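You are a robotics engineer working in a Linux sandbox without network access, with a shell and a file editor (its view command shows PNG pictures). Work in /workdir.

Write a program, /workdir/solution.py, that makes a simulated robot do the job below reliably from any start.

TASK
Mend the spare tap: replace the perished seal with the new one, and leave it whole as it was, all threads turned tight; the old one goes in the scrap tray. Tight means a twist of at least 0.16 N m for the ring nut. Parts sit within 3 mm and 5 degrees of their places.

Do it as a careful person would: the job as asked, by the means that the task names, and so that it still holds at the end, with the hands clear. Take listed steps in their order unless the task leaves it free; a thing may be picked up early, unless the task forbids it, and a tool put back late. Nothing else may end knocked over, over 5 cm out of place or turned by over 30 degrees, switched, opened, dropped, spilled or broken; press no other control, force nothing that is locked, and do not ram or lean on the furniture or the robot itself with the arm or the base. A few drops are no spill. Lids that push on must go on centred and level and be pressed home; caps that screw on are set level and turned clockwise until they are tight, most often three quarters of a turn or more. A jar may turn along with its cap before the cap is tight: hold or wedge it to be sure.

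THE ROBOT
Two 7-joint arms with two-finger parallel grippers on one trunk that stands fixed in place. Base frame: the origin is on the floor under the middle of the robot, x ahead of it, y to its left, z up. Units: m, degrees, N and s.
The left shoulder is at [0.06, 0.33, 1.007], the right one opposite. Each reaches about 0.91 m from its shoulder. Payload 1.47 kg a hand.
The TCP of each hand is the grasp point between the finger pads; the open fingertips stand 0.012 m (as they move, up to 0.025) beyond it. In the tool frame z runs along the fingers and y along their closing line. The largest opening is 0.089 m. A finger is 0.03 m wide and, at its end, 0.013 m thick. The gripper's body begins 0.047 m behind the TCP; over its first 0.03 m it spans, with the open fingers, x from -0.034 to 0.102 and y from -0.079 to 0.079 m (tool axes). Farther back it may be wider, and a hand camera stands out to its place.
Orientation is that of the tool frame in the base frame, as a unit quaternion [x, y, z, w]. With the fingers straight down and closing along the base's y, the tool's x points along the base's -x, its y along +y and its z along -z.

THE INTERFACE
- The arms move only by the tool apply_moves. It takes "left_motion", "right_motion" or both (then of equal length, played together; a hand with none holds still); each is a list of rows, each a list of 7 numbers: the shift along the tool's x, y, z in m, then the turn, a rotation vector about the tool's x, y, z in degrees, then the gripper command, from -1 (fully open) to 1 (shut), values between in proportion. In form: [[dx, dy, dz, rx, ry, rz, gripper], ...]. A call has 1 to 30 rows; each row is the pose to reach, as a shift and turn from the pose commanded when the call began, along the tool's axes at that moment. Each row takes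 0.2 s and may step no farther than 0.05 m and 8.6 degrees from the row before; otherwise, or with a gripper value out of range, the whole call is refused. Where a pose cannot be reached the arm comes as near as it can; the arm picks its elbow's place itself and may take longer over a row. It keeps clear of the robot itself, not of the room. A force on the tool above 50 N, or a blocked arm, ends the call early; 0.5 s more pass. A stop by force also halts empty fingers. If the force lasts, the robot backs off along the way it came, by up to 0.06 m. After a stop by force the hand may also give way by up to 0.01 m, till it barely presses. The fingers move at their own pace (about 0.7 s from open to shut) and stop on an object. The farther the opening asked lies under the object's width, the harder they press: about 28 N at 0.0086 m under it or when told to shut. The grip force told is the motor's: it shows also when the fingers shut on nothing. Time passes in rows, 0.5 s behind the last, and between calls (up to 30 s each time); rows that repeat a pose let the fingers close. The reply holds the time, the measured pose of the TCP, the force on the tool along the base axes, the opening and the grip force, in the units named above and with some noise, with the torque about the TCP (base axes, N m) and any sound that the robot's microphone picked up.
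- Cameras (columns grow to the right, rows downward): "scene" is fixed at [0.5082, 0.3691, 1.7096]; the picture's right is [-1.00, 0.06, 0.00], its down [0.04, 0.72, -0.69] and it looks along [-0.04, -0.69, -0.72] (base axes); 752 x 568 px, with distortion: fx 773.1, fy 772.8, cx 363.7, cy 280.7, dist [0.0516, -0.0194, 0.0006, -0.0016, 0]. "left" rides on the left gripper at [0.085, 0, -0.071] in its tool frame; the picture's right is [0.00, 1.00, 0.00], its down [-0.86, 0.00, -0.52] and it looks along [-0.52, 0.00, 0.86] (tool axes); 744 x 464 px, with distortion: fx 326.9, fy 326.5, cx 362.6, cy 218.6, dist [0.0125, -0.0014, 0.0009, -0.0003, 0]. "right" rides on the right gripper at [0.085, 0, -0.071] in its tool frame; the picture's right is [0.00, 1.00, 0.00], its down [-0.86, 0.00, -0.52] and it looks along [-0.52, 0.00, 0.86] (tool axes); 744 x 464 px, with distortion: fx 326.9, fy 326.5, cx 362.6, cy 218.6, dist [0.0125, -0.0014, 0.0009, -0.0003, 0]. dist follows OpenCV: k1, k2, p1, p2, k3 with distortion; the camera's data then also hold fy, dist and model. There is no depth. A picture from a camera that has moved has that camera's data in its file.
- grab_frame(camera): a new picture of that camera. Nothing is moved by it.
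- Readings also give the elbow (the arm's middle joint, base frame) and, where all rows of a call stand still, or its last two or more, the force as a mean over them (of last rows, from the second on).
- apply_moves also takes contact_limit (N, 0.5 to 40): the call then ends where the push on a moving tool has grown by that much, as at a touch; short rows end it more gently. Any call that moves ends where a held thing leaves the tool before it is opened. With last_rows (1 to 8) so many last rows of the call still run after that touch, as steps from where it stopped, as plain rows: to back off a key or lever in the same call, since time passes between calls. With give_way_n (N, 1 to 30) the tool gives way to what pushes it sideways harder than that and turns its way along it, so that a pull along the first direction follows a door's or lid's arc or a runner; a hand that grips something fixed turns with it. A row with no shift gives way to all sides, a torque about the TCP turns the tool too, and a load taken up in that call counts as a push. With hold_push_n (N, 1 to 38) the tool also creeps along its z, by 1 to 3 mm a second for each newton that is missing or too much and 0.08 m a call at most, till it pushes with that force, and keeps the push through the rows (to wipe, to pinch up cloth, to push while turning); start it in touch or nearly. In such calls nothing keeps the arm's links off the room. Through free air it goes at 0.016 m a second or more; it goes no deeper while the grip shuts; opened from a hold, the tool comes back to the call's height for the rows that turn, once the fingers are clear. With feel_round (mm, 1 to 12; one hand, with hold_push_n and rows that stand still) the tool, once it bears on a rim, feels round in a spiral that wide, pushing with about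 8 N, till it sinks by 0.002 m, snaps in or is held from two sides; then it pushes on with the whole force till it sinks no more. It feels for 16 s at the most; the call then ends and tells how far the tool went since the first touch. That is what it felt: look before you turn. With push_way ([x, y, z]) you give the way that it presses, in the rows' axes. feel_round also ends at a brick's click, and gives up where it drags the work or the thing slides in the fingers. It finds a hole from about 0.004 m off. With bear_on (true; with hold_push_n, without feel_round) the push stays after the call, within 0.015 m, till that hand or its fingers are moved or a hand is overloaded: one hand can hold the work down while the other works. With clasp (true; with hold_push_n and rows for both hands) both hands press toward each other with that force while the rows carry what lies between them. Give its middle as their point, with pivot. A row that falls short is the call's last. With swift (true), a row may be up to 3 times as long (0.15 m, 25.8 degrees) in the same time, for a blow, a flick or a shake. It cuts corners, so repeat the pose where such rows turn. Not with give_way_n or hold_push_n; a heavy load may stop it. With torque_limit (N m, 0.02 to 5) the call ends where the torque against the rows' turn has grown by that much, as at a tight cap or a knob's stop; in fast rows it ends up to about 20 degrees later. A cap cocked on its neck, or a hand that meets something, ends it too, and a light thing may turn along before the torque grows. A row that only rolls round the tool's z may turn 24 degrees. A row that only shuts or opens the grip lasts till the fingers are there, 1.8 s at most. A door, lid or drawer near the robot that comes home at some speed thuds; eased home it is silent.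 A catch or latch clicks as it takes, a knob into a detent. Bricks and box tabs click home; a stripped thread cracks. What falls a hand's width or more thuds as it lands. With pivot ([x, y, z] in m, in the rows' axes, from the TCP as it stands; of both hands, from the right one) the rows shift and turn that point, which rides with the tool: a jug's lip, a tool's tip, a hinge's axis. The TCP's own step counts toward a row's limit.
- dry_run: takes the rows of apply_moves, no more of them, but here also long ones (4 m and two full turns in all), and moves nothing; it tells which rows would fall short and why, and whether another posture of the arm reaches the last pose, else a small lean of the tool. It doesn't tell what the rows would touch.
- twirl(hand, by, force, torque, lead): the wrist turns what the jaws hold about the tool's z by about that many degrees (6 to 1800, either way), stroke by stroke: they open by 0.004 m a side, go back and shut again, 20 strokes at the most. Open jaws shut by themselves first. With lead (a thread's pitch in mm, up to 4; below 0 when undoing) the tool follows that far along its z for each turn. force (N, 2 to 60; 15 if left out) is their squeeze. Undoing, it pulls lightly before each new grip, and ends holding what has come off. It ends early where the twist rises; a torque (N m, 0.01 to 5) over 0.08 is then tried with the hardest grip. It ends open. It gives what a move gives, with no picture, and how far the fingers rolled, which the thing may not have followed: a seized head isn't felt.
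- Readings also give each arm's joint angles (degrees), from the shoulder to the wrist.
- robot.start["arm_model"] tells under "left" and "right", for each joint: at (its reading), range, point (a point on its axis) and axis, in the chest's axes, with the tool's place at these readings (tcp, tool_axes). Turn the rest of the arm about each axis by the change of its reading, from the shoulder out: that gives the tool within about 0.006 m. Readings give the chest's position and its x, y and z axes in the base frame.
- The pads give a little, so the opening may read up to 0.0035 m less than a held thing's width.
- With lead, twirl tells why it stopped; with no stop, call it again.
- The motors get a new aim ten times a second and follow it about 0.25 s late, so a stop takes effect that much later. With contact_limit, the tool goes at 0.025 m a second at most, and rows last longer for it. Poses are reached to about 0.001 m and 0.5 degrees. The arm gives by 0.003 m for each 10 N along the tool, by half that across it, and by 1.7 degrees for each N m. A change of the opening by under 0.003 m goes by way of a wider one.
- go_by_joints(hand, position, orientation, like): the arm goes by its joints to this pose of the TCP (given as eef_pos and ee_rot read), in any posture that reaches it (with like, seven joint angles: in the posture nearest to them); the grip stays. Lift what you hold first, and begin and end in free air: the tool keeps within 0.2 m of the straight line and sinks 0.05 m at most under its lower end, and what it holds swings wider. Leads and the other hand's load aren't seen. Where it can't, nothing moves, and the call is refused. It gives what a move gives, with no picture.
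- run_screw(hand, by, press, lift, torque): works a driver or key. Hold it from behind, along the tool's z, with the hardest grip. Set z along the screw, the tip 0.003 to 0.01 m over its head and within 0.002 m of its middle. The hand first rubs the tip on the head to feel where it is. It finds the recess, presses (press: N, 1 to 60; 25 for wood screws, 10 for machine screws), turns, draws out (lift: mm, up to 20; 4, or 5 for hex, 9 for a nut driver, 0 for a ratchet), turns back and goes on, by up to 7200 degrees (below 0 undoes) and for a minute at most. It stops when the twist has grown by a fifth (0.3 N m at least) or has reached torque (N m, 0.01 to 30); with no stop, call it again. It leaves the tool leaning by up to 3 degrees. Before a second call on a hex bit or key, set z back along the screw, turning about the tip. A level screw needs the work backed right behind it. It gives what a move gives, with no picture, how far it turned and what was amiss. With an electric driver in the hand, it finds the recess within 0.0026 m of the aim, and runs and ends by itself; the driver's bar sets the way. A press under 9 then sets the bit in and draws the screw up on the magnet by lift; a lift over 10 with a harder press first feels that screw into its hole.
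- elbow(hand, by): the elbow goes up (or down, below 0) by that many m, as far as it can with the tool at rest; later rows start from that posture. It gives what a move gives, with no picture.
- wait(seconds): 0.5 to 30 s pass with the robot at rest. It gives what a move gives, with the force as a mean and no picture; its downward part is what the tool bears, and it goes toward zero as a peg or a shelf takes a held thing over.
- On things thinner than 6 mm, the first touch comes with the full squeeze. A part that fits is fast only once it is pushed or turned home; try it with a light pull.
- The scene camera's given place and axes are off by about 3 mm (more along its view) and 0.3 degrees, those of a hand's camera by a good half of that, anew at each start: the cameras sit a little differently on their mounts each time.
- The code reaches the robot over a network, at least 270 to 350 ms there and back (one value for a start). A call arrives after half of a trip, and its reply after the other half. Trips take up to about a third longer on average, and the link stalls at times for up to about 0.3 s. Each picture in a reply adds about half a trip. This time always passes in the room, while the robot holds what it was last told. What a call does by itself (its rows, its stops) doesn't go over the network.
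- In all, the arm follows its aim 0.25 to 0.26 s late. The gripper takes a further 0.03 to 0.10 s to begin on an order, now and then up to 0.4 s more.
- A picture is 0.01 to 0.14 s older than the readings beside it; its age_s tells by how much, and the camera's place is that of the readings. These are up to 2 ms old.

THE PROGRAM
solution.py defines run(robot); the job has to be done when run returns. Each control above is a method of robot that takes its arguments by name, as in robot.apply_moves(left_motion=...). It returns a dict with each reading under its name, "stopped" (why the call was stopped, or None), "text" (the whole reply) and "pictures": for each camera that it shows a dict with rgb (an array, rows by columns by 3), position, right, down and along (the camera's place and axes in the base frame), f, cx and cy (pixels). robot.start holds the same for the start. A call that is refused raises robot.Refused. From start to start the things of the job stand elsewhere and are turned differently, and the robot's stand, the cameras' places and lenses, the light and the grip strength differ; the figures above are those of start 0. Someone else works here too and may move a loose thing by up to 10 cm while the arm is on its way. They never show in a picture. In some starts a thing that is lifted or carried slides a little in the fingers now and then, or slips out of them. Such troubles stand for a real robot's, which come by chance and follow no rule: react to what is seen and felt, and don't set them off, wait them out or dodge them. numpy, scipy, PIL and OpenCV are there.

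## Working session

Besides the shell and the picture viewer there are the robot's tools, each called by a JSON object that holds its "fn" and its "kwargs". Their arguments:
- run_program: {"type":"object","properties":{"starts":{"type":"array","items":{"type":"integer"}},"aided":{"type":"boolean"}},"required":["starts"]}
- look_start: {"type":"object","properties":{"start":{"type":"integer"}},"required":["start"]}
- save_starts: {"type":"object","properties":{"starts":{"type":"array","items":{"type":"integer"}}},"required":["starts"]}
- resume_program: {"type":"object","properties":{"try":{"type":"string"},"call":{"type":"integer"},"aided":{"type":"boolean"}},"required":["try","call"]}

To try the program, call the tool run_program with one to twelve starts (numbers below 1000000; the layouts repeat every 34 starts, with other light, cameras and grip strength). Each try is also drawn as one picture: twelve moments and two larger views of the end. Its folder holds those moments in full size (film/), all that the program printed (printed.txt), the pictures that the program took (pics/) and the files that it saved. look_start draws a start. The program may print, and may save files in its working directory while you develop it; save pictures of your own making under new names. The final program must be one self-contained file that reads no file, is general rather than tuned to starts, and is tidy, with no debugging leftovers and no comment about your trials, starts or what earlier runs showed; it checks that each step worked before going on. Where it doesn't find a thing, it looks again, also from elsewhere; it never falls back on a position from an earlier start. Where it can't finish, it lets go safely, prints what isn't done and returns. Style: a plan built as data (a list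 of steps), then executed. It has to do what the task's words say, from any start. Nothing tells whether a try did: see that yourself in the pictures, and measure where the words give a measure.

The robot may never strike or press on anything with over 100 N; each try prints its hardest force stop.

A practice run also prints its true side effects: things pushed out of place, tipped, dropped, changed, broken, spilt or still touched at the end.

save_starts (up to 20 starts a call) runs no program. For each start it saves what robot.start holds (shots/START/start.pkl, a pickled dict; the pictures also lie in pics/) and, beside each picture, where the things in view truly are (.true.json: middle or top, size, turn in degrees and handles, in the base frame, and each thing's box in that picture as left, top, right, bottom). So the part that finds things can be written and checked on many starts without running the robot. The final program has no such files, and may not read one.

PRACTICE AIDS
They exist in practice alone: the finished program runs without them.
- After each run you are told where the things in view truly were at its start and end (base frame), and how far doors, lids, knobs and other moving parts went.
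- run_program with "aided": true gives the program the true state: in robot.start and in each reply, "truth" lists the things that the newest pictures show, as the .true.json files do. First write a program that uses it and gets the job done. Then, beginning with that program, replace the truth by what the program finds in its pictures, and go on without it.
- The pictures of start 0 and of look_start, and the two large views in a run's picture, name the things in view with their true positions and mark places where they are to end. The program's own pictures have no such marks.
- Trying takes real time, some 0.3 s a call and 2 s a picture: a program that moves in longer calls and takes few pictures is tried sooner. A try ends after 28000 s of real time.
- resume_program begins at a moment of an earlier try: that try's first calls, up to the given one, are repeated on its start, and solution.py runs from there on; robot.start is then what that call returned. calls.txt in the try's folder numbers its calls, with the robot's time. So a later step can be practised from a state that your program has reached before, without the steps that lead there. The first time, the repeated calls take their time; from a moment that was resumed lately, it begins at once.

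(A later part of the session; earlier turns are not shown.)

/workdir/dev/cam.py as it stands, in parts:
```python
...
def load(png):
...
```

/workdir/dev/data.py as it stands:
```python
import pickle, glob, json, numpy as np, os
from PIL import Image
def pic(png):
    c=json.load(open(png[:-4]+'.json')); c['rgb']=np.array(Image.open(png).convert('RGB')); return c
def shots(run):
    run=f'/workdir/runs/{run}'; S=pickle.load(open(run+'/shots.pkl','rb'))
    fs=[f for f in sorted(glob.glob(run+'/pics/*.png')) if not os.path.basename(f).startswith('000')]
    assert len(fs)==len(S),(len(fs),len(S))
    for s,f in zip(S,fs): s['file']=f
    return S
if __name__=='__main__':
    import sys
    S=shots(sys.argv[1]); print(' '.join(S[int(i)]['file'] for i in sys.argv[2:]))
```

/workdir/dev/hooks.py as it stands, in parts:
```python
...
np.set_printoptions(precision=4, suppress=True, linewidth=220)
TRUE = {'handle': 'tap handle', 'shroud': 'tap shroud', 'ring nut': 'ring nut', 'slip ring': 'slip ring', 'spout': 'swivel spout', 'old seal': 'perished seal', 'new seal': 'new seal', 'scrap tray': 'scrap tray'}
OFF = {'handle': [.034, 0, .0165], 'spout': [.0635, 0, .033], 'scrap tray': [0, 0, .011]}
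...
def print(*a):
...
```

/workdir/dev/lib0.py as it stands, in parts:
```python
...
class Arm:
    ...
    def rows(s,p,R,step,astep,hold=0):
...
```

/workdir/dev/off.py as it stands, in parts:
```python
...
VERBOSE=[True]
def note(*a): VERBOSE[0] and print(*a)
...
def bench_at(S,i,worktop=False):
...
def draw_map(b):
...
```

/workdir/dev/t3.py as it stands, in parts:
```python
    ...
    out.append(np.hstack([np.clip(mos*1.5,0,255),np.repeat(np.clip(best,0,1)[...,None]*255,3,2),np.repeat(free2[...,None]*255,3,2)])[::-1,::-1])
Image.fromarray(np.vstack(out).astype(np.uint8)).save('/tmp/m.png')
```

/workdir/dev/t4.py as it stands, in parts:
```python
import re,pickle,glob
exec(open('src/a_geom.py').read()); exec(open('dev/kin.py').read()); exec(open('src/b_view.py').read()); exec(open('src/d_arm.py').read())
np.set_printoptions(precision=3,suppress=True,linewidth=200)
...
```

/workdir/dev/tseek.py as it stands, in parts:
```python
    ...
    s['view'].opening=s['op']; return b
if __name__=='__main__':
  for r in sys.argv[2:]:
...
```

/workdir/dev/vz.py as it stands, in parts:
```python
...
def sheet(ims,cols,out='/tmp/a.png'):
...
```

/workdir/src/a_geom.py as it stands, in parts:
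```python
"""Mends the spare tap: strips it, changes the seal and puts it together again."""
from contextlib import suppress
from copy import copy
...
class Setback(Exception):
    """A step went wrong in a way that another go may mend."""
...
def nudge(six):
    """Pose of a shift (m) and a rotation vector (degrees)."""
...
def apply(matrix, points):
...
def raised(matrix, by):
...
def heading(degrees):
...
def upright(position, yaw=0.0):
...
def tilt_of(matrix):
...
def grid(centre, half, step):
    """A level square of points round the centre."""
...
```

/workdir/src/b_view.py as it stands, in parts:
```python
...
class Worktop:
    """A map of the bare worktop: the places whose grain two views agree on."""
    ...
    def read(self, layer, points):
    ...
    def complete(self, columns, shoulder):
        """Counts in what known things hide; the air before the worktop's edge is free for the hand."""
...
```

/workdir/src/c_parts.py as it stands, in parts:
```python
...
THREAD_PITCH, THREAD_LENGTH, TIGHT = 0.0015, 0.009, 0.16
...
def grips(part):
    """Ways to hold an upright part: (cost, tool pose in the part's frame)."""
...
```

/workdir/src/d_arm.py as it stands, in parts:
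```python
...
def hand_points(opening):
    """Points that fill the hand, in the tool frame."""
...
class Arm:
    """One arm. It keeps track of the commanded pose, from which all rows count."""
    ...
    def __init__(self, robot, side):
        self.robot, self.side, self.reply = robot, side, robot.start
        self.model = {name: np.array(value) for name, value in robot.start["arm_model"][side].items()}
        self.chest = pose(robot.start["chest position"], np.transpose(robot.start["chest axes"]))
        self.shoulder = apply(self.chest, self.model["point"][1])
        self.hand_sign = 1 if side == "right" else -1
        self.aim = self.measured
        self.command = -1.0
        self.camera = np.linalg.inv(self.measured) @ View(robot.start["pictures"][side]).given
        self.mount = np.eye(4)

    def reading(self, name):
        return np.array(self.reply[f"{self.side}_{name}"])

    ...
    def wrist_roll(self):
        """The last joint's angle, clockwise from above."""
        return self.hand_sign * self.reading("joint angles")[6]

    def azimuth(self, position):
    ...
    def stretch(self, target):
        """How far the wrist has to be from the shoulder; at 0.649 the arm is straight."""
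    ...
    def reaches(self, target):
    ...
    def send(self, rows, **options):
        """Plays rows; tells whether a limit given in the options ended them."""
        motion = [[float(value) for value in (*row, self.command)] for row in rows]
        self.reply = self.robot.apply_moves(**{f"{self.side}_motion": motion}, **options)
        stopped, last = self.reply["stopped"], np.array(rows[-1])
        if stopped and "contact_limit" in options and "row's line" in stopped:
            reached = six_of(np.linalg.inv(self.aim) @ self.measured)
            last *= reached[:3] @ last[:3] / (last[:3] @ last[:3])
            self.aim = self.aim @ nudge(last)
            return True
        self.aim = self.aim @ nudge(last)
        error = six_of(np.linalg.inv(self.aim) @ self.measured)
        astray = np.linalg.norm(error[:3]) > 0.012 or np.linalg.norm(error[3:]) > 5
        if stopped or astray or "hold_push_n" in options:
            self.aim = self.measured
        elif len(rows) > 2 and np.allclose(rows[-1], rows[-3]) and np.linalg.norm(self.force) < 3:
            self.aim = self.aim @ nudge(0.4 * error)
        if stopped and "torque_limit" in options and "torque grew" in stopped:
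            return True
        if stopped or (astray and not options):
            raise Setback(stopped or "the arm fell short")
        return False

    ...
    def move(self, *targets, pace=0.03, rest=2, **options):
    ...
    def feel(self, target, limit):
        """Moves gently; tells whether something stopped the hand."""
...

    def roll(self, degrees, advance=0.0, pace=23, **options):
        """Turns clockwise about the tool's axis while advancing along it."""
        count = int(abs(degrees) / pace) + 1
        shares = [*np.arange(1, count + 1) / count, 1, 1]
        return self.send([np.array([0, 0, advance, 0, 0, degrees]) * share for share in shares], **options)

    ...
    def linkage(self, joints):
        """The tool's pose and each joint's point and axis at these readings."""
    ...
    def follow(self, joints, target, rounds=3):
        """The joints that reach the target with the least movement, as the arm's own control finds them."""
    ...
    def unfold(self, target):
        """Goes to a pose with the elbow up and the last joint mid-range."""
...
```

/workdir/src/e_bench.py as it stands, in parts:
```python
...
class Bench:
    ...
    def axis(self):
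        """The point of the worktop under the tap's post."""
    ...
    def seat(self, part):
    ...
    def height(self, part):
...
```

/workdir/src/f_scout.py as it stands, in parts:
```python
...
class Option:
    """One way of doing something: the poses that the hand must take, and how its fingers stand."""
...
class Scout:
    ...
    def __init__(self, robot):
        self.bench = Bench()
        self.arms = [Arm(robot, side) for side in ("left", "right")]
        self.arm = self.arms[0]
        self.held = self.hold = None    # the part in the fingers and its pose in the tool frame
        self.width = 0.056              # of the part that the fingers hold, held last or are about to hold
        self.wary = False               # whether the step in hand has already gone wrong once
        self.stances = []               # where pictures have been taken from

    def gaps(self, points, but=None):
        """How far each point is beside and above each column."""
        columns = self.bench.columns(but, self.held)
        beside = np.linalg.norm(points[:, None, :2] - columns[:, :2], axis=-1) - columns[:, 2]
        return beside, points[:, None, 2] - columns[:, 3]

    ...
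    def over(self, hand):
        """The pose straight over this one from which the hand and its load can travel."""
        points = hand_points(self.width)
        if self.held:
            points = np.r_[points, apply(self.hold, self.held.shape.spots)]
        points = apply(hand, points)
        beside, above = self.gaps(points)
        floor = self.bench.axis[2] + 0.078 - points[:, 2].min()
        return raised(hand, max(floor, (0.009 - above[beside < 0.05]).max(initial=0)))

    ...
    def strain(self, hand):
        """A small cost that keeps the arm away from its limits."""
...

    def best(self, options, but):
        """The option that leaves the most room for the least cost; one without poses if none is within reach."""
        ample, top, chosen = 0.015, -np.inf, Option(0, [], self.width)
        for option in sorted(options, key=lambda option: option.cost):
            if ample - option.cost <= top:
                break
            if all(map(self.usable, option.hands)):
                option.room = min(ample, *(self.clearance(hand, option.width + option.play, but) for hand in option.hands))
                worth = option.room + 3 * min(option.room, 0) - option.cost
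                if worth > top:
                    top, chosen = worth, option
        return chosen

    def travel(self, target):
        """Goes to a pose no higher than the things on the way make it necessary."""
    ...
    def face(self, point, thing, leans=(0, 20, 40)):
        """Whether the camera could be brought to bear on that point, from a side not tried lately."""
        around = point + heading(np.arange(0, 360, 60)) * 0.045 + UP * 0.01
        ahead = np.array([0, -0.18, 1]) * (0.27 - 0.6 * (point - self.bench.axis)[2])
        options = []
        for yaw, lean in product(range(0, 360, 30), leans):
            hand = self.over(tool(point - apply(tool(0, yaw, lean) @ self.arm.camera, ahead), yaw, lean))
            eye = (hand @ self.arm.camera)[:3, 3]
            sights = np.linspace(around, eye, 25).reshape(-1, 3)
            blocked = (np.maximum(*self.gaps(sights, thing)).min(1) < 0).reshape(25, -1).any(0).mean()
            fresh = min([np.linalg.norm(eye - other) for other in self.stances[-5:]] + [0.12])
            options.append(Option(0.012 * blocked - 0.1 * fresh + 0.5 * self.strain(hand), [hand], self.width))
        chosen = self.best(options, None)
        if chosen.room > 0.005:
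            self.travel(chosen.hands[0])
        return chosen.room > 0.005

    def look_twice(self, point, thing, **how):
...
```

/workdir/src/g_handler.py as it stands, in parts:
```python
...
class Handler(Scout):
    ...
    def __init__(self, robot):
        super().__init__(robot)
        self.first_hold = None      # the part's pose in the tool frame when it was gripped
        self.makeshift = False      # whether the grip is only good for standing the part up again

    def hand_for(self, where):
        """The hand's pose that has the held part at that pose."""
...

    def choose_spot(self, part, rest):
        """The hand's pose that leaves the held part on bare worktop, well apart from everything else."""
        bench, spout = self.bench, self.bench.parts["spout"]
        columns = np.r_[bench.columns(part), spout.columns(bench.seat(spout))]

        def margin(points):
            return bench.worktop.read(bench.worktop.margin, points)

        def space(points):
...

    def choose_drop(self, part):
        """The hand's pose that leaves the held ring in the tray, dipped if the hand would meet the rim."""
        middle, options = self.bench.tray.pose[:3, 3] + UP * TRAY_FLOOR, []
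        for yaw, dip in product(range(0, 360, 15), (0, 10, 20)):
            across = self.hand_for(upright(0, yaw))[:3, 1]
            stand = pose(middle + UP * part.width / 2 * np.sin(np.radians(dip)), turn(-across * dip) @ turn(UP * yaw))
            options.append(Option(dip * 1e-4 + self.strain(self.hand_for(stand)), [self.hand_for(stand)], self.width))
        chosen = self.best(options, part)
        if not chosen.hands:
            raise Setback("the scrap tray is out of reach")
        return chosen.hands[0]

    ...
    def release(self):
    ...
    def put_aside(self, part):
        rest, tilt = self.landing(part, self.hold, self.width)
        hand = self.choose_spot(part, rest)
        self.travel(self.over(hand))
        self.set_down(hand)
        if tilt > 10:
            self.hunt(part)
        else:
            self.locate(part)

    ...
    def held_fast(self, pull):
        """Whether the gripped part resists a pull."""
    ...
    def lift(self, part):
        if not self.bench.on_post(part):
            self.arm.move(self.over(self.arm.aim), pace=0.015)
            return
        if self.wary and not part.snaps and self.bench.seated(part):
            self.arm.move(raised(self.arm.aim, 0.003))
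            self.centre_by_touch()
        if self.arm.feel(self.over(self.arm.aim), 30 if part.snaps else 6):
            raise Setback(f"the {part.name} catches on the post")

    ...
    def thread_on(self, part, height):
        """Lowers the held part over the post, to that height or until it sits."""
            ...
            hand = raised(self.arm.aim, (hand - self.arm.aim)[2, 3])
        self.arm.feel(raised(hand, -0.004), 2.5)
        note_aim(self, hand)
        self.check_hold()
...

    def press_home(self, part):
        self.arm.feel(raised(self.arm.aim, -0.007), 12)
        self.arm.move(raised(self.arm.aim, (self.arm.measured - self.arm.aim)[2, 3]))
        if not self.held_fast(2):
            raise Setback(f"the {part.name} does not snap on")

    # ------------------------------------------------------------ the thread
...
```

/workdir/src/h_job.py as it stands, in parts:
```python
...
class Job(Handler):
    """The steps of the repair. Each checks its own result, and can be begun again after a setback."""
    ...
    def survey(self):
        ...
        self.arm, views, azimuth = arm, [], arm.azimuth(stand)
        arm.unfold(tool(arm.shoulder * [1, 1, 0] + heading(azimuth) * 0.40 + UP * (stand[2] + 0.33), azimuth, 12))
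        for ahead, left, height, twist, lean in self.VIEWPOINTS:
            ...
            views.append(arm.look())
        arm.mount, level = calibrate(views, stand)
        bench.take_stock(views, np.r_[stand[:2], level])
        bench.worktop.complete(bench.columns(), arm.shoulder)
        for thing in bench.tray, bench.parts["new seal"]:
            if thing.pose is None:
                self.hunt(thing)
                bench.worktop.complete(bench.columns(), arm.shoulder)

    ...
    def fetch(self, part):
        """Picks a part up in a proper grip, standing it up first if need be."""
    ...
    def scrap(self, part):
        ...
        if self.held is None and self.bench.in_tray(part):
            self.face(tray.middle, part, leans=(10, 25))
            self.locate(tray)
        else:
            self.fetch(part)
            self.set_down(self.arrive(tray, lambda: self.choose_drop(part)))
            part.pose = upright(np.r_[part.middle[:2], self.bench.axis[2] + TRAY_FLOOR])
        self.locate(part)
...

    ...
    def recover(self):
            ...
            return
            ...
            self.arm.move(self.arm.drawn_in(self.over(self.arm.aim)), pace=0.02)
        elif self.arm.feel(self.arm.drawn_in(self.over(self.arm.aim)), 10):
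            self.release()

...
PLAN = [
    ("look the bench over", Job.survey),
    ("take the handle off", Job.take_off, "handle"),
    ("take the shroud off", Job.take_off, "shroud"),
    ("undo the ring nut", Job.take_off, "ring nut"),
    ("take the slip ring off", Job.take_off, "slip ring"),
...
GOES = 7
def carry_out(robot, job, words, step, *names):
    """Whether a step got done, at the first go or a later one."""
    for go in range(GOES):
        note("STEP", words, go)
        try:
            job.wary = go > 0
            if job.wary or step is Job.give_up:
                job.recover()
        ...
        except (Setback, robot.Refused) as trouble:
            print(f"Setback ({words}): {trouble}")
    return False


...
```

```bash
cd /workdir; grep -E "^[0-9]+ \[[0-9]+\] [0-9]+ c |STEP" runs/017_start58/log.txt | cut -c1-150 | sed 's/ q \[[^]]*\]//' | head -100
```

```text
STEP look the bench over 0
STEP take the handle off 0
20 [83] 12 c [0.5304 0.303  1.0805] y-135 l0 F [0.1 0.5 0.1] T 0.01 op 0.0561
25 [92] 7 c [0.5296 0.3034 1.1041] y-135 l0 F [-0.  -0.3 -0.8] T -0.01 op 0.038
29 [108] 9 c [0.5876 0.4342 0.9274] y-30 l0 F [0.5 0.3 0.2] T -0.02 op 0.038 stopped in row 7 (left hand): the force on the tool chang
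STEP take the shroud off 0
36 [122] 15 c [0.5306 0.3029 1.0467] y0 l0 F [-0.2  0.1 -0. ] T 0.04 op 0.074
41 [133] 15 c [0.5309 0.3032 1.1042] y0 l0 F [ 0.   0.1 -0.3] T 0.03 op 0.0557
45 [144] 9 c [0.5152 0.1979 0.9269] y-60 l0 F [-0.2 -0.6  1.1] T 0.0 op 0.0557 stopped in row 7 (left hand): the force on the tool cha
STEP undo the ring nut 0
52 [160] 16 c [0.5313 0.305  1.0446] y-0 l0 F [ 0.   0.3 -0.1] T -0.02 op 0.0637
54 [163] 5 c [0.5313 0.3039 1.0454] y-0 l0 F [ 0.6 -0.5 -0.3] T -0.02 op 0.0456 stopped in row 3 (left hand): the force on the tool chang
61 [179] 5 c [0.5302 0.3039 1.0463] y166 l0 F [ 0.  -0.1 -0.3] T 0.02 op 0.045 stopped in row 3 (left hand): the force on the tool cha
67 [194] 5 c [0.5305 0.3039 1.0482] y165 l0 F [-0.4 -0.1 -0.2] T 0.0 op 0.045 stopped in row 3 (left hand): the force on the tool chan
73 [209] 5 c [0.5302 0.3042 1.0495] y165 l0 F [-1.   0.4 -1.2] T -0.01 op 0.0448 stopped in row 3 (left hand): the force on the tool c
79 [223] 5 c [0.53   0.3043 1.0509] y164 l0 F [-0.4 -1.  -1.4] T 0.01 op 0.0447 stopped in row 3 (left hand): the force on the tool ch
85 [238] 5 c [0.5304 0.3041 1.0524] y165 l0 F [-0.3 -0.1 -1.6] T -0.04 op 0.0452 stopped in row 4 (left hand): the force on the tool c
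91 [252] 5 c [0.5302 0.3041 1.0539] y164 l0 F [-0.6  0.  -1.4] T 0.05 op 0.0453 stopped in row 3 (left hand): the force on the tool ch
97 [267] 5 c [0.5305 0.3042 1.0632] y165 l0 F [ 0.   0.1 -0.6] T -0.02 op 0.0457
98 [271] 12 c [0.5312 0.3036 1.1028] y165 l0 F [ 0.   0.3 -0.8] T -0.02 op 0.0457
106 [298] 9 c [0.3336 0.3944 0.9265] y-141 l0 F [-0.3 -0.3 -0.2] T 0.04 op 0.045 stopped in row 7 (left hand): the force on the too
STEP take the slip ring off 0
118 [323] 14 c [0.5309 0.3033 1.0339] y0 l0 F [-0.4 -0.1  0.1] T 0.02 op 0.0664
120 [329] 19 c [0.53   0.3032 1.1001] y0 l0 F [ 0.1 -0.2 -0.1] T 0.03 op 0.0481
126 [344] 9 c [0.6524 0.3346 0.9242] y60 l0 F [-0.5 -0.6  0.8] T 0.0 op 0.0481 stopped in row 7 (left hand): the force on the tool change
STEP take the spout off 0
136 [364] 14 c [0.4912 0.3417 1.0118] y-44 l0 F [-0.2 -0.2  0.2] T -0.02 op 0.0393
138 [368] 29 c [0.491  0.3418 1.0248] y-44 l0 F [ 0.9  0.3 -2.9] T 0.0 op 0.0207 stopped in row 6 (left hand): the force on the tool c
STEP take the spout off 1
139 [374] 26 c [0.4909 0.3422 1.121 ] y-44 l0 F [-0.   0.2 -2.3] T 0.01 op 0.0207
145 [393] 9 c [0.5593 0.4986 0.9409] y180 l7 F [-0.2 -0.4 -1.7] T 0.01 op 0.0207 stopped in row 7 (left hand): the force on the tool c
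STEP put the old seal in the scrap tray 0
155 [419] 14 c [0.5229 0.3036 0.9879] y0 l55 F [-0.2  0.1 -0.1] T 0.0 op 0.0659
157 [424] 30 c [0.5224 0.3038 1.0199] y0 l55 F [-0.5 -0.3 -1. ] T 0.01 op 0.0478 stopped in row 10 (left hand): the force on the tool 
STEP put the old seal in the scrap tray 1
158 [429] 23 c [0.5224 0.3033 1.1032] y0 l55 F [-0.2 -0.   0.2] T -0.01 op 0.0478
164 [443] 9 c [0.7038 0.2    0.9357] y15 l45 F [0.4 0.  0.4] T -0.01 op 0.0478 stopped in row 7 (left hand): the force on the tool change
STEP fit the new seal 0
172 [459] 14 c [0.5814 0.1551 0.9255] y-15 l0 F [ 0.5 -0.2 -0.1] T 0.03 op 0.0661
179 [478] 21 c [0.5325 0.303  1.056 ] y-0 l0 F [-1.   0.5 -0.7] T -0.01 op 0.0478 stopped in row 14 (left hand): the force on the tool ch
STEP fit the new seal 1
180 [482] 14 c [0.5325 0.304  1.1002] y-0 l0 F [ 0.4 -0.2 -0.3] T 0.0 op 0.0478
185 [493] 12 c [0.5322 0.303  1.0608] y-0 l0 F [ 0.1  0.2 -0.3] T 0.02 op 0.0473
186 [495] 7 c [0.534 0.303 1.061] y-0 l0 F [-0.3 -0.2 -0.6] T -0.02 op 0.0473 stopped in row 3 (left hand): the force on the tool changed
187 [497] 8 c [0.5273 0.3033 1.0607] y-0 l0 F [ 0.5  1.2 -0.8] T 0.04 op 0.0473 stopped in row 6 (left hand): the force on the tool chang
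189 [500] 7 c [0.5313 0.3074 1.0599] y-0 l0 F [ 0.1 -0.1  0.1] T -0.01 op 0.0473 stopped in row 5 (left hand): the force on the tool chan
190 [502] 9 c [0.5306 0.3004 1.0599] y-0 l0 F [0.3 1.3 0.1] T 0.04 op 0.0473 stopped in row 6 (left hand): the force on the tool changed 
192 [506] 11 c [0.5312 0.3041 1.0414] y-0 l0 F [ 0.6 -0.2 -1.8] T 0.02 op 0.0473 stopped in row 7 (left hand): the force on the tool chan
STEP fit the new seal 2
193 [510] 17 c [0.5307 0.303  1.0991] y-0 l0 F [-0.  -0.1 -0.1] T 0.02 op 0.0473
198 [521] 12 c [0.5307 0.3031 1.0608] y-0 l0 F [-0.1  0.1 -0.3] T -0.01 op 0.0473
199 [523] 7 c [0.5342 0.3036 1.0616] y-0 l0 F [-0.1 -0.7 -0.1] T 0.0 op 0.0473 stopped in row 4 (left hand): the force on the tool change
200 [525] 9 c [0.5273 0.3035 1.0607] y-0 l0 F [ 1.6 -0.1 -0.4] T 0.03 op 0.0473 stopped in row 7 (left hand): the force on the tool chang
202 [528] 7 c [0.5296 0.3075 1.061 ] y-0 l0 F [-0.3 -0.3  0. ] T 0.02 op 0.0473 stopped in row 4 (left hand): the force on the tool chang
203 [530] 9 c [0.53   0.3006 1.0606] y-0 l0 F [-0.3  0.8 -1.1] T -0.02 op 0.0473 stopped in row 5 (left hand): the force on the tool chan
205 [534] 11 c [0.5306 0.3044 1.0277] y-0 l0 F [ 0.2  0.1 -0. ] T 0.01 op 0.0473
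STEP put the spout back 0
220 [564] 14 c [0.5623 0.4975 0.941 ] y178 l7 F [ 0.4  0.2 -0.2] T 0.02 op 0.0385
229 [587] 30 c [0.4887 0.3431 1.0764] y-44 l4 F [-0.7  1.3 -1.8] T -0.03 op 0.0211 stopped in row 13 (left hand): the force on the too
STEP put the spout back 1
230 [591] 14 c [0.4896 0.3427 1.1215] y-44 l4 F [ 0.  -0.  -2.1] T -0.01 op 0.0211
236 [602] 12 c [0.4893 0.3421 1.084 ] y-44 l4 F [-0.2 -0.  -2.9] T -0.03 op 0.0211
237 [604] 7 c [0.4912 0.3417 1.0833] y-44 l4 F [-0.1 -0.4 -2.8] T 0.01 op 0.0211 stopped in row 3 (left hand): the force on the tool c
238 [606] 8 c [0.4852 0.346  1.0827] y-44 l4 F [-0.1  0.2 -2.7] T 0.01 op 0.0211 stopped in row 6 (left hand): the force on the tool c
240 [609] 7 c [0.4917 0.3463 1.0829] y-44 l4 F [-0.4 -0.9 -2.7] T -0.08 op 0.0211 stopped in row 5 (left hand): the force on the tool 
241 [611] 9 c [0.486  0.3414 1.0834] y-44 l4 F [ 0.7  0.9 -2.7] T 0.04 op 0.0211 stopped in row 6 (left hand): the force on the tool c
243 [617] 21 c [0.4887 0.3437 1.0302] y-44 l4 F [-0.8  0.5 -3. ] T 0.01 op 0.0211 stopped in row 15 (left hand): the force on the tool
STEP put the spout back 2
244 [623] 25 c [0.4882 0.3436 1.1222] y-44 l4 F [ 0.3  0.1 -2.1] T 0.0 op 0.0211
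249 [632] 12 c [0.4893 0.3429 1.0849] y-44 l5 F [ 0.  -0.1 -2.1] T 0.01 op 0.0211
250 [634] 7 c [0.4905 0.3412 1.0842] y-44 l5 F [-0.1  0.8 -3.4] T -0.02 op 0.0211 stopped in row 4 (left hand): the force on the tool 
251 [636] 8 c [0.4851 0.346  1.0843] y-44 l5 F [ 1.2 -0.3 -2.4] T 0.03 op 0.0211 stopped in row 6 (left hand): the force on the tool c
253 [639] 7 c [0.4914 0.3472 1.0852] y-44 l4 F [-0.2 -0.4 -1.7] T -0.04 op 0.0211 stopped in row 5 (left hand): the force on the tool 
254 [641] 9 c [0.4851 0.3423 1.0856] y-44 l5 F [ 0.8  0.7 -1.3] T 0.04 op 0.0211 stopped in row 6 (left hand): the force on the tool c
256 [648] 21 c [0.4881 0.3444 1.0147] y-44 l4 F [-0.5  0.2 -2. ] T -0.01 op 0.0211 stopped in row 20 (left hand): the force on the too
STEP put the slip ring back 0
264 [664] 14 c [0.6524 0.3326 0.9259] y60 l0 F [-0.1  0.2 -0. ] T -0.02 op 0.0658
271 [683] 20 c [0.5293 0.3043 1.0359] y-45 l0 F [0.8 0.4 0.3] T 0.01 op 0.048 stopped in row 19 (left hand): the force on the tool cha
STEP put the ring nut back 0
279 [699] 14 c [0.3332 0.3929 0.9249] y45 l0 F [-0.1 -0.2  0.1] T -0.02 op 0.0641
286 [716] 16 c [0.5311 0.3027 1.0562] y-0 l0 F [ 0.4 -0.5 -0.2] T -0.01 op 0.0457 stopped in row 14 (left hand): the force on the tool ch
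STEP turn the ring nut tight 0
293 [728] 14 c [0.5306 0.3036 1.0541] y0 l0 F [0.4 0.  0.3] T 0.0 op 0.0636
STEP see that the spout points as before 0
STEP put the shroud back 0
348 [875] 14 c [0.5157 0.1976 0.9289] y-60 l0 F [ 0.   0.  -0.1] T 0.03 op 0.0741
355 [892] 18 c [0.5308 0.3035 1.049 ] y-60 l0 F [-1.5  1.2 -0.5] T -0.03 op 0.0555 heard: snap stopped in row 17 (left hand): the forc
356 [894] 4 c [0.5308 0.3035 1.049 ] y-60 l0 F [-6.9  3.4  9.3] T 0.02 op 0.0555 stopped in row 4 (left hand): the force on the tool c
358 [897] 5 c [0.5308 0.3035 1.049 ] y-60 l0 F [-0.1  0.4 -1.1] T 0.04 op 0.0555 stopped in row 2 (left hand): the force on the tool c
STEP put the handle back 0
373 [922] 14 c [0.5872 0.4327 0.9266] y-30 l0 F [ 0.6  0.  -0.3] T 0.0 op 0.0556
381 [941] 9 c [0.5299 0.3028 1.0919] y-136 l0 F [-0.5  0.1 -1.1] T 0.02 op 0.038 stopped in row 5 (left hand): the force on the too
STEP put the handle back 1
382 [943] 5 c [0.53   0.3026 1.1024] y-136 l0 F [-0.1 -0.2 -0.8] T 0.02 op 0.038
387 [954] 9 c [0.5295 0.3032 1.0799] y-136 l0 F [ 0.   0.7 -2. ] T 0.04 op 0.038 heard: snap stopped in row 8 (left hand): the forc
388 [955] 4 c [0.5295 0.3032 1.0799] y-136 l0 F [-2.4  1.2  8.1] T 0.01 op 0.038
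390 [958] 5 c [0.5298 0.3034 1.0812] y-136 l0 F [-0.6  0.2  3.3] T -0.01 op 0.038 heard: pop stopped in row 2 (left hand): the forc
STEP see that the handle points as before 0
STEP see that the old seal is still in the tray 0
STEP take the hand away 0
```

```bash
cd /workdir; sed -n '/STEP see that the old seal is still/,$p' runs/017_start58/log.txt | cut -c1-170 | head -30; cat dev/vz.py; grep -n "heard" runs/017_start58/calls.txt | head -3
```

```text
STEP see that the old seal is still in the tray 0
396 pic 63
   sight scrap tray [0.7051 0.2029 0.9004] t0 y-27.2 [0. 0. 0. 0.] err [1.1 1.9 0.4] T0
397 [973] 10  [0.5954 0.2033 1.0916] y-0 l40 F [ 0.3 -0.3  0.2] T -0.01 op 0.052 q [-12  10  26]
398 pic 64
399 [978] 16  [0.6499 0.2945 1.0895] y-60 l40 F [ 0.4  0.  -0.1] T 0.01 op 0.052 q [  9 -15 -85]
400 pic 65
   sight scrap tray [0.7047 0.201  0.9005] t0 y-27.3 [0.78 0.99 1.   1.18] err [ 0.7 -0.   0.5] T0
401 pic 66
   sight old seal [0.7061 0.2002 0.905 ] t0 y0.0 [0.63 0.57 1.   0.85] err [ 0.1 -0.8  1. ] T0
STEP take the hand away 0
402 [995] 18  [0.3889 0.3119 1.2183] y-3 l0 F [-0.2  0.   0.5] T -0.01 op 0.052 q [-21   0   0]
!! The tap is mended.
import sys; sys.path.insert(0,'/workdir/dev')
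from data import *
import glob as _g
exec(''.join(open(f).read() for f in sorted(_g.glob('/workdir/src/*.py'))))
np.set_printoptions(precision=4,suppress=True,linewidth=200)
def view_of(s, mount=None):
    v=View(pic(s['file']), s['mount'] if mount is None else mount); v.raw=pic(s['file'])['rgb']
    if s['nominal'] is not None: v.hand=v.given@np.linalg.inv(s['nominal'])
    return v
class Lazy(View):
    def __init__(s,shot,mount,nominal):
        c=json.load(open(shot['file'][:-4]+'.json')); s.file=shot['file']; s.mount=mount
        s.given=pose(c['position'],np.transpose([c['right'],c['down'],c['along']])); s.pose=s.given@mount
        s.focal=np.array([c['f'],c['fy']]); s.middle=np.array([c['cx'],c['cy']]); s.dist=c['dist']; s.hand=s.given@np.linalg.inv(nominal)
        s.shade=np.broadcast_to(0,(464,744))
    @property
    def raw(s): return pic(s.file)['rgb']
    @property
    def rgb(s): return View(pic(s.file)).rgb
    def drop(s): s.__dict__.pop('edges',None); s.__dict__.pop('tints',None)
def plane(v,o,a,b,ar,br,res,g=0.01):
    A=np.arange(*ar,res); B=np.arange(br[1],br[0],-res)
    P=np.array(o)+A[None,:,None]*np.array(a)+B[:,None,None]*np.array(b)
    im=cv2.remap(v.raw,v.project(P).astype(np.float32),None,cv2.INTER_CUBIC)
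    for t in np.arange(np.ceil(ar[0]/g)*g,ar[1]-res,g):
        x=int(round((t-ar[0])/res)); im[::5,x]=(0,255,0); cv2.putText(im,f'{t*1000:.0f}',(x+1,10),0,.35,(255,0,255))
    for t in np.arange(np.ceil(br[0]/g)*g+g,br[1],g):
        y=int(round((br[1]-t)/res)); im[y,::5]=(0,255,0); cv2.putText(im,f'{t*1000:.0f}',(0,y-1),0,.35,(255,0,255))
    return im
def zoom(v,p,half=.06,size=400,marks=()):
    c=v.project(np.array(p,float)); k=size/2/(v.focal[0]*half/((p-v.pose[:3,3])@v.pose[:3,2]))
    M=np.array([[k,0,size/2-k*c[0]],[0,k,size/2-k*c[1]]]); im=cv2.warpAffine(v.raw,M,(size,size),flags=cv2.INTER_CUBIC)
    for pts,col in marks:
        for q in v.project(pts)*k+M[:,2]:
            cv2.circle(im,(int(q[0]*16),int(q[1]*16)),20,col,-1,cv2.LINE_AA,4)
    return im
def sheet(ims,cols,out='/tmp/a.png'):
    h=max(i.shape[0] for i in ims); w=max(i.shape[1] for i in ims); W=np.zeros((h*((len(ims)+cols-1)//cols),w*cols,3),np.uint8)
    for k,i in enumerate(ims): W[k//cols*h:k//cols*h+i.shape[0],k%cols*w:k%cols*w+i.shape[1]]=i
    Image.fromarray(W).save(out)
```

```bash
cd /workdir; python3 - <<'EOF'
import re
def sub(f,a,b,n=1):
    s=open(f).read(); assert s.count(a)>=1,(f,a); open(f,'w').write(s.replace(a,b,n))
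# arm
sub('src/d_arm.py','''        self.mount = np.eye(4)

    def reading''','''        self.mount = np.eye(4)
        self.snapped = False        # whether a push fit was last heard to take rather than to let go

    def reading''')
sub('src/d_arm.py','''        stopped, last = self.reply["stopped"], np.array(rows[-1])
''','''        stopped, last = self.reply["stopped"], np.array(rows[-1])
        for sound in re.findall(r"\\b(snap|pop)\\b", self.reply["text"]):
            self.snapped = sound == "snap"
''')
sub('src/a_geom.py','from contextlib','import re\nfrom contextlib')
sub('src/d_arm.py','''    def roll(self''','''    def slide(self, target, limit, slack=0.0):
        """Moves gently to within slack of a pose and goes on after a graze; tells whether the hand jammed."""
        for _ in range(8):
            before = self.measured
            if not self.feel(target, limit) or np.linalg.norm((target - self.measured)[:3, 3]) < slack:
                return False
            if np.linalg.norm((self.measured - before)[:3, 3]) < 0.0012:
                break
        return True

    def roll(self''')
# scout
sub('src/f_scout.py','''        self.stances = []               # where pictures have been taken from
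''','''        self.stances = []               # where pictures have been taken from
        self.choices = []               # the hand's poses that were chosen when the step went wrong, and the latest
''')
sub('src/f_scout.py','''    def best(self, options, but):
        """The option that leaves the most room for the least cost; one without poses if none is within reach."""
''','''    def distrust(self, hand):
        """A cost for being like a pose that has led to a setback."""
        return sum(0.008 * np.exp(-(((hand - other) * [1, 1, 1, 12]) ** 2).sum()) for other in self.failures)

    def best(self, options, but, least=-np.inf):
        """The option that leaves the most room for the least cost; one without poses if none will do."""
''')
sub('src/f_scout.py','''        self.choices = []               # the hand's poses that were chosen when the step went wrong, and the latest
''','''        self.choice = np.eye(4)         # the hand's pose that was chosen last
        self.failures = []              # the poses so chosen when the step in hand went wrong
''')
sub('src/f_scout.py','''        self.wary = False               # whether the step in hand has already gone wrong once
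''','')
sub('src/f_scout.py','''    def gaps(self''','''    @property
    def wary(self):
        return bool(self.failures)

    def gaps(self''')
sub('src/f_scout.py','''- option.cost
                if worth > top:
                    top, chosen = worth, option
''','''- option.cost - self.distrust(option.hands[0])
                if worth > top and option.room > least:
                    top, chosen, self.choice = worth, option, option.hands[0]
''')
sub('src/f_scout.py','''        chosen = self.best(options, None)
        if chosen.room > 0.005:
            self.travel(chosen.hands[0])
        return chosen.room > 0.005
''','''        hands = self.best(options, None, 0.005).hands
        if hands:
            self.travel(hands[0])
        return bool(hands)
''')
# handler
s=open('src/g_handler.py').read()
a=s.index('    def choose_spot'); b=s.index('    def choose_drop')
s=s[:a]+'''    def choose_spot(self, part, hold, rest):
        """The hand's pose that leaves a part so held on bare worktop, well apart from everything else."""
        bench, spout = self.bench, self.bench.parts["spout"]
        kept_free = [] if part is spout else [spout.columns(bench.seat(spout)), spout.columns(self.berth)]
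        columns, bulk = np.concatenate([bench.columns(part), *kept_free]), np.array(part.bulk)

        def margin(points):
            return bench.worktop.read(bench.worktop.margin, points)

        def space(points):
            beside = np.linalg.norm(points[:, None, :2] - columns[:, :2], axis=-1) - columns[:, 2]
            return np.minimum(beside.min(1), margin(points) - 0.015)

        def options(indices):
            for index, yaw in product(indices, range(0, 360, 30)):
                stand = upright(spots[index], yaw) @ rest
                hand = stand @ grip
                if self.arm.reaches(hand) and (part.round or tilt_of(rest) > 40 or self.arm.reaches(stand @ next_grip)):
                    room = (space(apply(stand, bulk[:, [0, 1, 3]])) - bulk[:, 2]).min()
                    if room > 0.012 and self.arm.stretch(raised(hand, 0.15)) < 0.635:
                        yield Option(costs[index] + 0.2 * max(0.055 - room, 0) + 0.5 * self.strain(hand), [hand], part.width, 0.018)

        grip, next_grip = np.linalg.inv(hold), next(grips(part))[1]
        spots = grid(bench.axis, 0.36, 0.015).reshape(-1, 3)
        spots = spots[space(spots) > 0.025]
        far = np.linalg.norm((spots - self.arm.shoulder)[:, :2], axis=1) - 0.58
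        costs = (0.05 * np.linalg.norm(spots - bench.axis, axis=1) + 0.1 * np.maximum(far, 0)
                 + 0.1 * np.maximum(0.15 - margin(spots), 0))
        likely = np.argsort(costs + 0.2 * np.maximum(0.08 - space(spots), 0))
        for start in range(0, len(likely), 300):
            for hand in self.best(options(likely[start:start + 300]), part, 0.002).hands:
                return hand
        raise Setback(f"there is no room for the {part.name}")

    def keep_berth(self):
        """Keeps a place free for the spout, which needs the most room and comes off late."""
        spout = self.bench.parts["spout"]
        hold = np.linalg.inv(next(grips(spout))[1])
        self.berth = self.choose_spot(spout, hold, spout.rests[0]) @ hold

'''+s[b:]
open('src/g_handler.py','w').write(s)
sub('src/g_handler.py','hand = self.choose_spot(part, rest)','hand = self.choose_spot(part, self.hold, rest)')
sub('src/g_handler.py','''standing the part up again
''','''standing the part up again
        self.berth = None           # the pose on the worktop that is kept for the spout
''')
sub('src/g_handler.py','''        if self.arm.feel(self.over(self.arm.aim), 30 if part.snaps else 6):''','''        if self.arm.slide(self.over(self.arm.aim), 30 if part.snaps else 6):''')
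sub('src/g_handler.py','''        self.arm.feel(raised(hand, -0.004), 2.5)
''','''        self.arm.slide(raised(hand, -0.004), 3.5, slack=0.0055)
''')
sub('src/g_handler.py','''        self.arm.feel(raised(self.arm.aim, -0.007), 12)
        self.arm.move(raised(self.arm.aim, (self.arm.measured - self.arm.aim)[2, 3]))
        if not self.held_fast(2):
            raise Setback(f"the {part.name} does not snap on")
''','''        """Pushes, and harder if no snap is heard; the arm's give makes some 2 N of each millimetre."""
        for depth in 0.004, 0.009:
            start = self.arm.aim
            self.arm.move(raised(start, -depth), pace=0.002)
            self.arm.move(raised(start, -0.001), pace=0.002, rest=1)
            if self.arm.snapped:
                return
        raise Setback(f"the {part.name} does not snap on")
''')
# job
sub('src/h_job.py','leans=(10, 25))','leans=(10, 25, 40))')
sub('src/h_job.py','''                bench.worktop.complete(bench.columns(), arm.shoulder)

''','''                bench.worktop.complete(bench.columns(), arm.shoulder)
        self.keep_berth()

''')
sub('src/h_job.py','''        self.fetch(part)
        self.thread_on''','''        self.fetch(part)
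        self.arm.snapped = False
        self.thread_on''')
sub('src/h_job.py','''        elif self.arm.feel(self.arm.drawn_in''','''        elif self.arm.slide(self.arm.drawn_in''')
sub('src/h_job.py','''        if self.held:
            self.put_aside(self.held)
''','''        if self.held and len(self.failures) < 3:
            self.put_aside(self.held)
        if self.held:
            self.arm.feel(raised(self.arm.aim, -0.01 - self.bench.height(self.held)), 2.5)
            self.release()
''')
sub('src/h_job.py','''    for go in range(GOES):
        note("STEP", words, go)
        try:
            job.wary = go > 0
''','''    job.failures = []
    while len(job.failures) < GOES:
        note("STEP", words, len(job.failures))
        try:
''')
sub('src/h_job.py','''{trouble}")
''','''{trouble}")
            job.failures.append(job.choice)
''')
EOF
cat > dev/mock.py <<'EOF'
"""planner test: the real Job with a fake arm and no perception, on a real worktop map moved to each layout"""
import sys,json,pickle,time,glob
exec(open('/workdir/dev/off.py').read()); VERBOSE[0]=False
def note_sighting(*a): pass
class R:
    Refused=KeyError
    def __init__(s,st): s.start=st
def layout(s):
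    th={}
    for c in ['scene','left','right']:
        for t in json.load(open(f'/workdir/shots/{s}/pics/000_{c}.true.json'))['things']: th[t['name']]=t
    return th
def real_map(run):
    import os; f=f'/tmp/map_{run}.npy'
    if not os.path.exists(f): np.save(f,bench_at(shots(run),8,True).worktop.margin>0)
    return np.load(f)
class Fake(Arm):
    def send(s,rows,**o):
        j=s.job; a=s.aim; s.calls+=1
        for r in rows:
            h=a@nudge(np.array(r))
            if 'contact_limit' in o and j.held and h[2,3]<a[2,3]:
                P=h@j.hold; near=np.hypot(*(P[:2,3]-j.bench.axis[:2]))<.02
                floor=.9+j.held.seat+THREAD_LENGTH*(j.held.name=='ring nut') if near else .9+P[2,3]-apply(P,j.held.shape.faces)[...,2].min()
                if P[2,3]<floor-.0005: s.aim=raised(h,floor-P[2,3]); s.snapped=True; return True
            s.aim=h; s.rows+=1; s.q=s.follow(s.q,h); L=s.linkage(s.q); e=s.hand_sign*(s.shoulder-L[1][3])[1]
            if e>s.eo[0]: s.eo=(round(float(e),3),s.step)
            if (s.q<s.model['range'][:,0]).any() or (s.q>s.model['range'][:,1]).any(): s.lim.add((str(s.step),int(np.argmax(np.maximum(s.model['range'][:,0]-s.q,s.q-s.model['range'][:,1])))+1))
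            if j.bench.worktop is None: continue
            wall=((L[1][3:]-j.bench.axis)@s.right).max()
            if wall>s.wall[0]: s.wall=(round(float(wall),3),s.step)
            if not s.reaches(h): s.far+=1
            c=np.maximum(*j.gaps(apply(h,hand_points(j.width if j.held else round(j.width+.014,3))),j.held or s.target)).min()
            if c<s.worst[0]: s.worst=(round(float(c),3),s.step)
        return False
    def set_opening(s,o): s.op=o
    def reading(s,n): return s.q if n=='joint angles' else Arm.reading(s,n)
    def change_posture(s,t,like): s.q=np.array(like); s.aim=t; s.tucks+=1
    def look(s):
        v=type('V',(),{})(); v.hand=s.aim; v.pose=s.aim@s.camera; v.opening=s.opening; return v
    opening=property(lambda s:s.job.width if s.op==0 else s.op)
    measured=property(lambda s:s.aim if hasattr(s,'aim') else Arm.measured.fget(s))
def setup(s,run='017_start67'):
    st=pickle.load(open(f'/workdir/shots/{s}/start.pkl','rb')); th=layout(s); j=Job(R(st)); b=j.bench
    T=np.r_[th['perished seal']['centre'][:2],.9]; rot=45 if T[1]>0 else 0
    j.arm=a=Fake(j.robot,'left' if rot else 'right'); a.job=j; a.rows=a.far=a.calls=0; a.worst=(1,''); a.wall=(0,''); a.op=.089; a.right=heading(rot-90)
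    a.tucks=0; a.eo=(0,''); a.lim=set(); a.step='survey'; a.target=None; azimuth=a.azimuth(T)
    src=open('/workdir/src/h_job.py').read(); import textwrap
    exec(textwrap.dedent(src[src.index('        arm.unfold('):src.index('        arm.mount, level')]),dict(globals(),arm=a,stand=T,azimuth=azimuth,views=[],self=j))
    b.tap.pose=upright(T,90+rot); b.tray.pose=upright(np.r_[th['scrap']['top'][:2],.9],th['scrap']['yaw'])
    b.parts['spout'].yaw=90+rot; b.parts['handle'].yaw=180+rot
    for p in b.parts.values(): p.pose=b.seat(p)
    b.parts['new seal'].pose=upright(np.r_[th['new seal']['centre'][:2],.9])
    w=b.worktop=Worktop.__new__(Worktop); w.points=grid(T,.5,.002); w.bare=real_map('017_start58' if rot else run); w.complete(b.columns(),a.shoulder)
    b.sight_post=lambda *x:None; b.in_fingers=lambda *x:False; b.confirm=lambda *x:True; b.sight_heading=lambda *x:True
    j.unscrew=lambda p:None; j.screw_on=lambda p:True
    return j,a,b,th
def mock(s,run):
    j,a,b,th=setup(s,run); log=[]; best=j.best
    def logged(options,but,*x):
        o=best(options,but,*x)
        if o.room<.006: log.append((a.step[0][:4],but and but.name,round(o.room*1000) if o.hands else None))
        return o
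    j.best=logged; t0=time.time(); snap=None
    j.keep_berth()
    for words,step,*n in PLAN[1:]:
        a.step=(step.__name__,n); a.target=b.parts[n[0]] if n else None
        try: step(j,*(b.parts[x] for x in n))
        except Setback as e: print('  FAIL',a.step,repr(e)); break
        if words=='take the spout off': snap=draw_map(b)
    print(s,'rows',a.rows,'far',a.far,'tucks',a.tucks,'elbow',a.eo[0],'wall',a.wall,a.lim or '','worst',a.worst if a.worst[0]<.003 else '','t %.1f'%(time.time()-t0),log,flush=True)
    return cv2.resize((draw_map(b) if snap is None else snap)[100:380,100:500],None,fx=.7,fy=.7,interpolation=cv2.INTER_AREA)
if __name__=='__main__':
    ss=[int(x) for x in sys.argv[1:]] or range(34)
    sheet([mock(s,['017_start100','017_start67'][s%2]) for s in ss],6,'/tmp/m.png')
EOF
export OMP_NUM_THREADS=1 OPENBLAS_NUM_THREADS=1; time python3 dev/mock.py 33 32 24
```

```text
Traceback (most recent call last):
  File "/workdir/dev/mock.py", line 75, in <module>
    sheet([mock(s,['017_start100','017_start67'][s%2]) for s in ss],6,'/tmp/m.png')
           ~~~~^^^^^^^^^^^^^^^^^^^^^^^^^^^^^^^^^^^^^^^
  File "/workdir/dev/mock.py", line 59, in mock
    j,a,b,th=setup(s,run); log=[]; best=j.best
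             ~~~~~^^^^^^^
  File "/workdir/dev/mock.py", line 46, in setup
    j.arm=a=Fake(j.robot,'left' if rot else 'right'); a.job=j; a.rows=a.far=a.calls=0; a.worst=(1,''); a.wall=(0,''); a.op=.089; a.right=heading(rot-90)
                 ^^^^^^^
AttributeError: 'Job' object has no attribute 'robot'

real	0m3.817s
user	0m1.632s
sys	0m0.533s
```

```bash
cd /workdir; sed -i 's/Fake(j.robot,/Fake(R(st),/' dev/mock.py; export OMP_NUM_THREADS=1 OPENBLAS_NUM_THREADS=1; time python3 dev/mock.py 33 32 24
```

```text
33 rows 1357 far 0 tucks 6 elbow 0.017 wall (0.293, ('put_on', ['new seal']))  worst (0.001, ('put_on', ['handle'])) t 49.8 []
32 rows 1311 far 0 tucks 3 elbow 0.014 wall (0.255, ('put_on', ['slip ring']))  worst (0.001, ('put_on', ['slip ring'])) t 48.7 []
24 rows 1284 far 0 tucks 22 elbow 0.024 wall (0.141, ('put_on', ['new seal']))  worst (0.001, ('put_on', ['handle'])) t 55.0 [('scra', 'old seal', -16)]
real	2m51.652s
user	2m42.882s
sys	0m1.025s
```

```bash
cd /workdir; export OMP_NUM_THREADS=1 OPENBLAS_NUM_THREADS=1; python3 -m cProfile -s cumtime dev/mock.py 33 2>&1 | head -45 | cut -c1-130
```

```text
33 rows 1357 far 0 tucks 6 elbow 0.017 wall (0.293, ('put_on', ['new seal']))  worst (0.001, ('put_on', ['handle'])) t 75.6 []
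         21662013 function calls (21249394 primitive calls) in 80.431 seconds

   Ordered by: cumulative time

   ncalls  tottime  percall  cumtime  percall filename:lineno(function)
    553/1    0.094    0.000   80.466   80.466 {built-in method builtins.exec}
        1    0.000    0.000   80.466   80.466 mock.py:1(<module>)
        1    0.001    0.001   78.706   78.706 mock.py:58(mock)
       29    0.000    0.000   43.037    1.484 mock.py:60(logged)
       29    0.034    0.001   43.037    1.484 <string>:1082(best)
        5    0.000    0.000   39.341    7.868 <string>:1534(take_off)
        6    0.002    0.000   34.197    5.699 <string>:1229(choose_spot)
555281/161222    0.710    0.000   33.526    0.000 {built-in method builtins.sorted}
        5    0.000    0.000   31.728    6.346 <string>:1338(put_aside)
     3405    1.303    0.000   31.720    0.009 <string>:1242(options)
   178775    8.313    0.000   24.825    0.000 numeric.py:1556(cross)
    66355    1.984    0.000   21.338    0.000 <string>:689(wrist)
       43    0.016    0.000   20.804    0.484 <string>:1095(travel)
    33479    0.885    0.000   20.430    0.001 <string>:700(reaches)
     3322    6.095    0.002   19.440    0.006 <string>:1049(gaps)
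        6    0.000    0.000   18.413    3.069 <string>:1551(put_on)
       12    0.000    0.000   18.320    1.527 <string>:1516(pick)
      128    0.033    0.000   18.123    0.142 <string>:752(move)
       13    0.001    0.000   16.969    1.305 <string>:1296(grip)
      133    0.378    0.003   16.612    0.125 mock.py:18(send)
       14    0.001    0.000   16.201    1.157 <string>:1163(arrive)
   555244    4.294    0.000   15.576    0.000 numeric.py:1482(moveaxis)
        7    0.000    0.000   10.706    1.529 <string>:1525(fetch)
   196202    3.291    0.000   10.644    0.000 _linalg.py:2623(norm)
    32226    0.205    0.000   10.600    0.000 <string>:696(stretch)
        6    0.000    0.000    9.911    1.652 <string>:1393(thread_on)
    37976    0.242    0.000    9.801    0.000 <string>:685(twist)
    39266    1.748    0.000    9.473    0.000 <string>:93(swing_and_yaw)
  1110589    6.212    0.000    9.346    0.000 numeric.py:1420(normalize_axis_tuple)
     2220    0.865    0.000    9.340    0.004 <string>:809(follow)
     1289    0.381    0.000    8.851    0.007 <string>:1061(over)
        6    0.002    0.000    8.088    1.348 <string>:1374(line_up)
    81281    6.847    0.000    6.847    0.000 {method 'reduce' of 'numpy.ufunc' objects}
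        1    0.000    0.000    6.844    6.844 <string>:1263(keep_berth)
     8956    2.225    0.000    6.424    0.001 <string>:800(linkage)
        2    0.000    0.000    6.388    3.194 <string>:1538(scrap)
       13    0.000    0.000    6.336    0.487 <string>:1297(<lambda>)
       13    0.000    0.000    6.336    0.487 <string>:1201(choose_grip)
     3330    0.166    0.000    6.329    0.002 <string>:873(columns)
```

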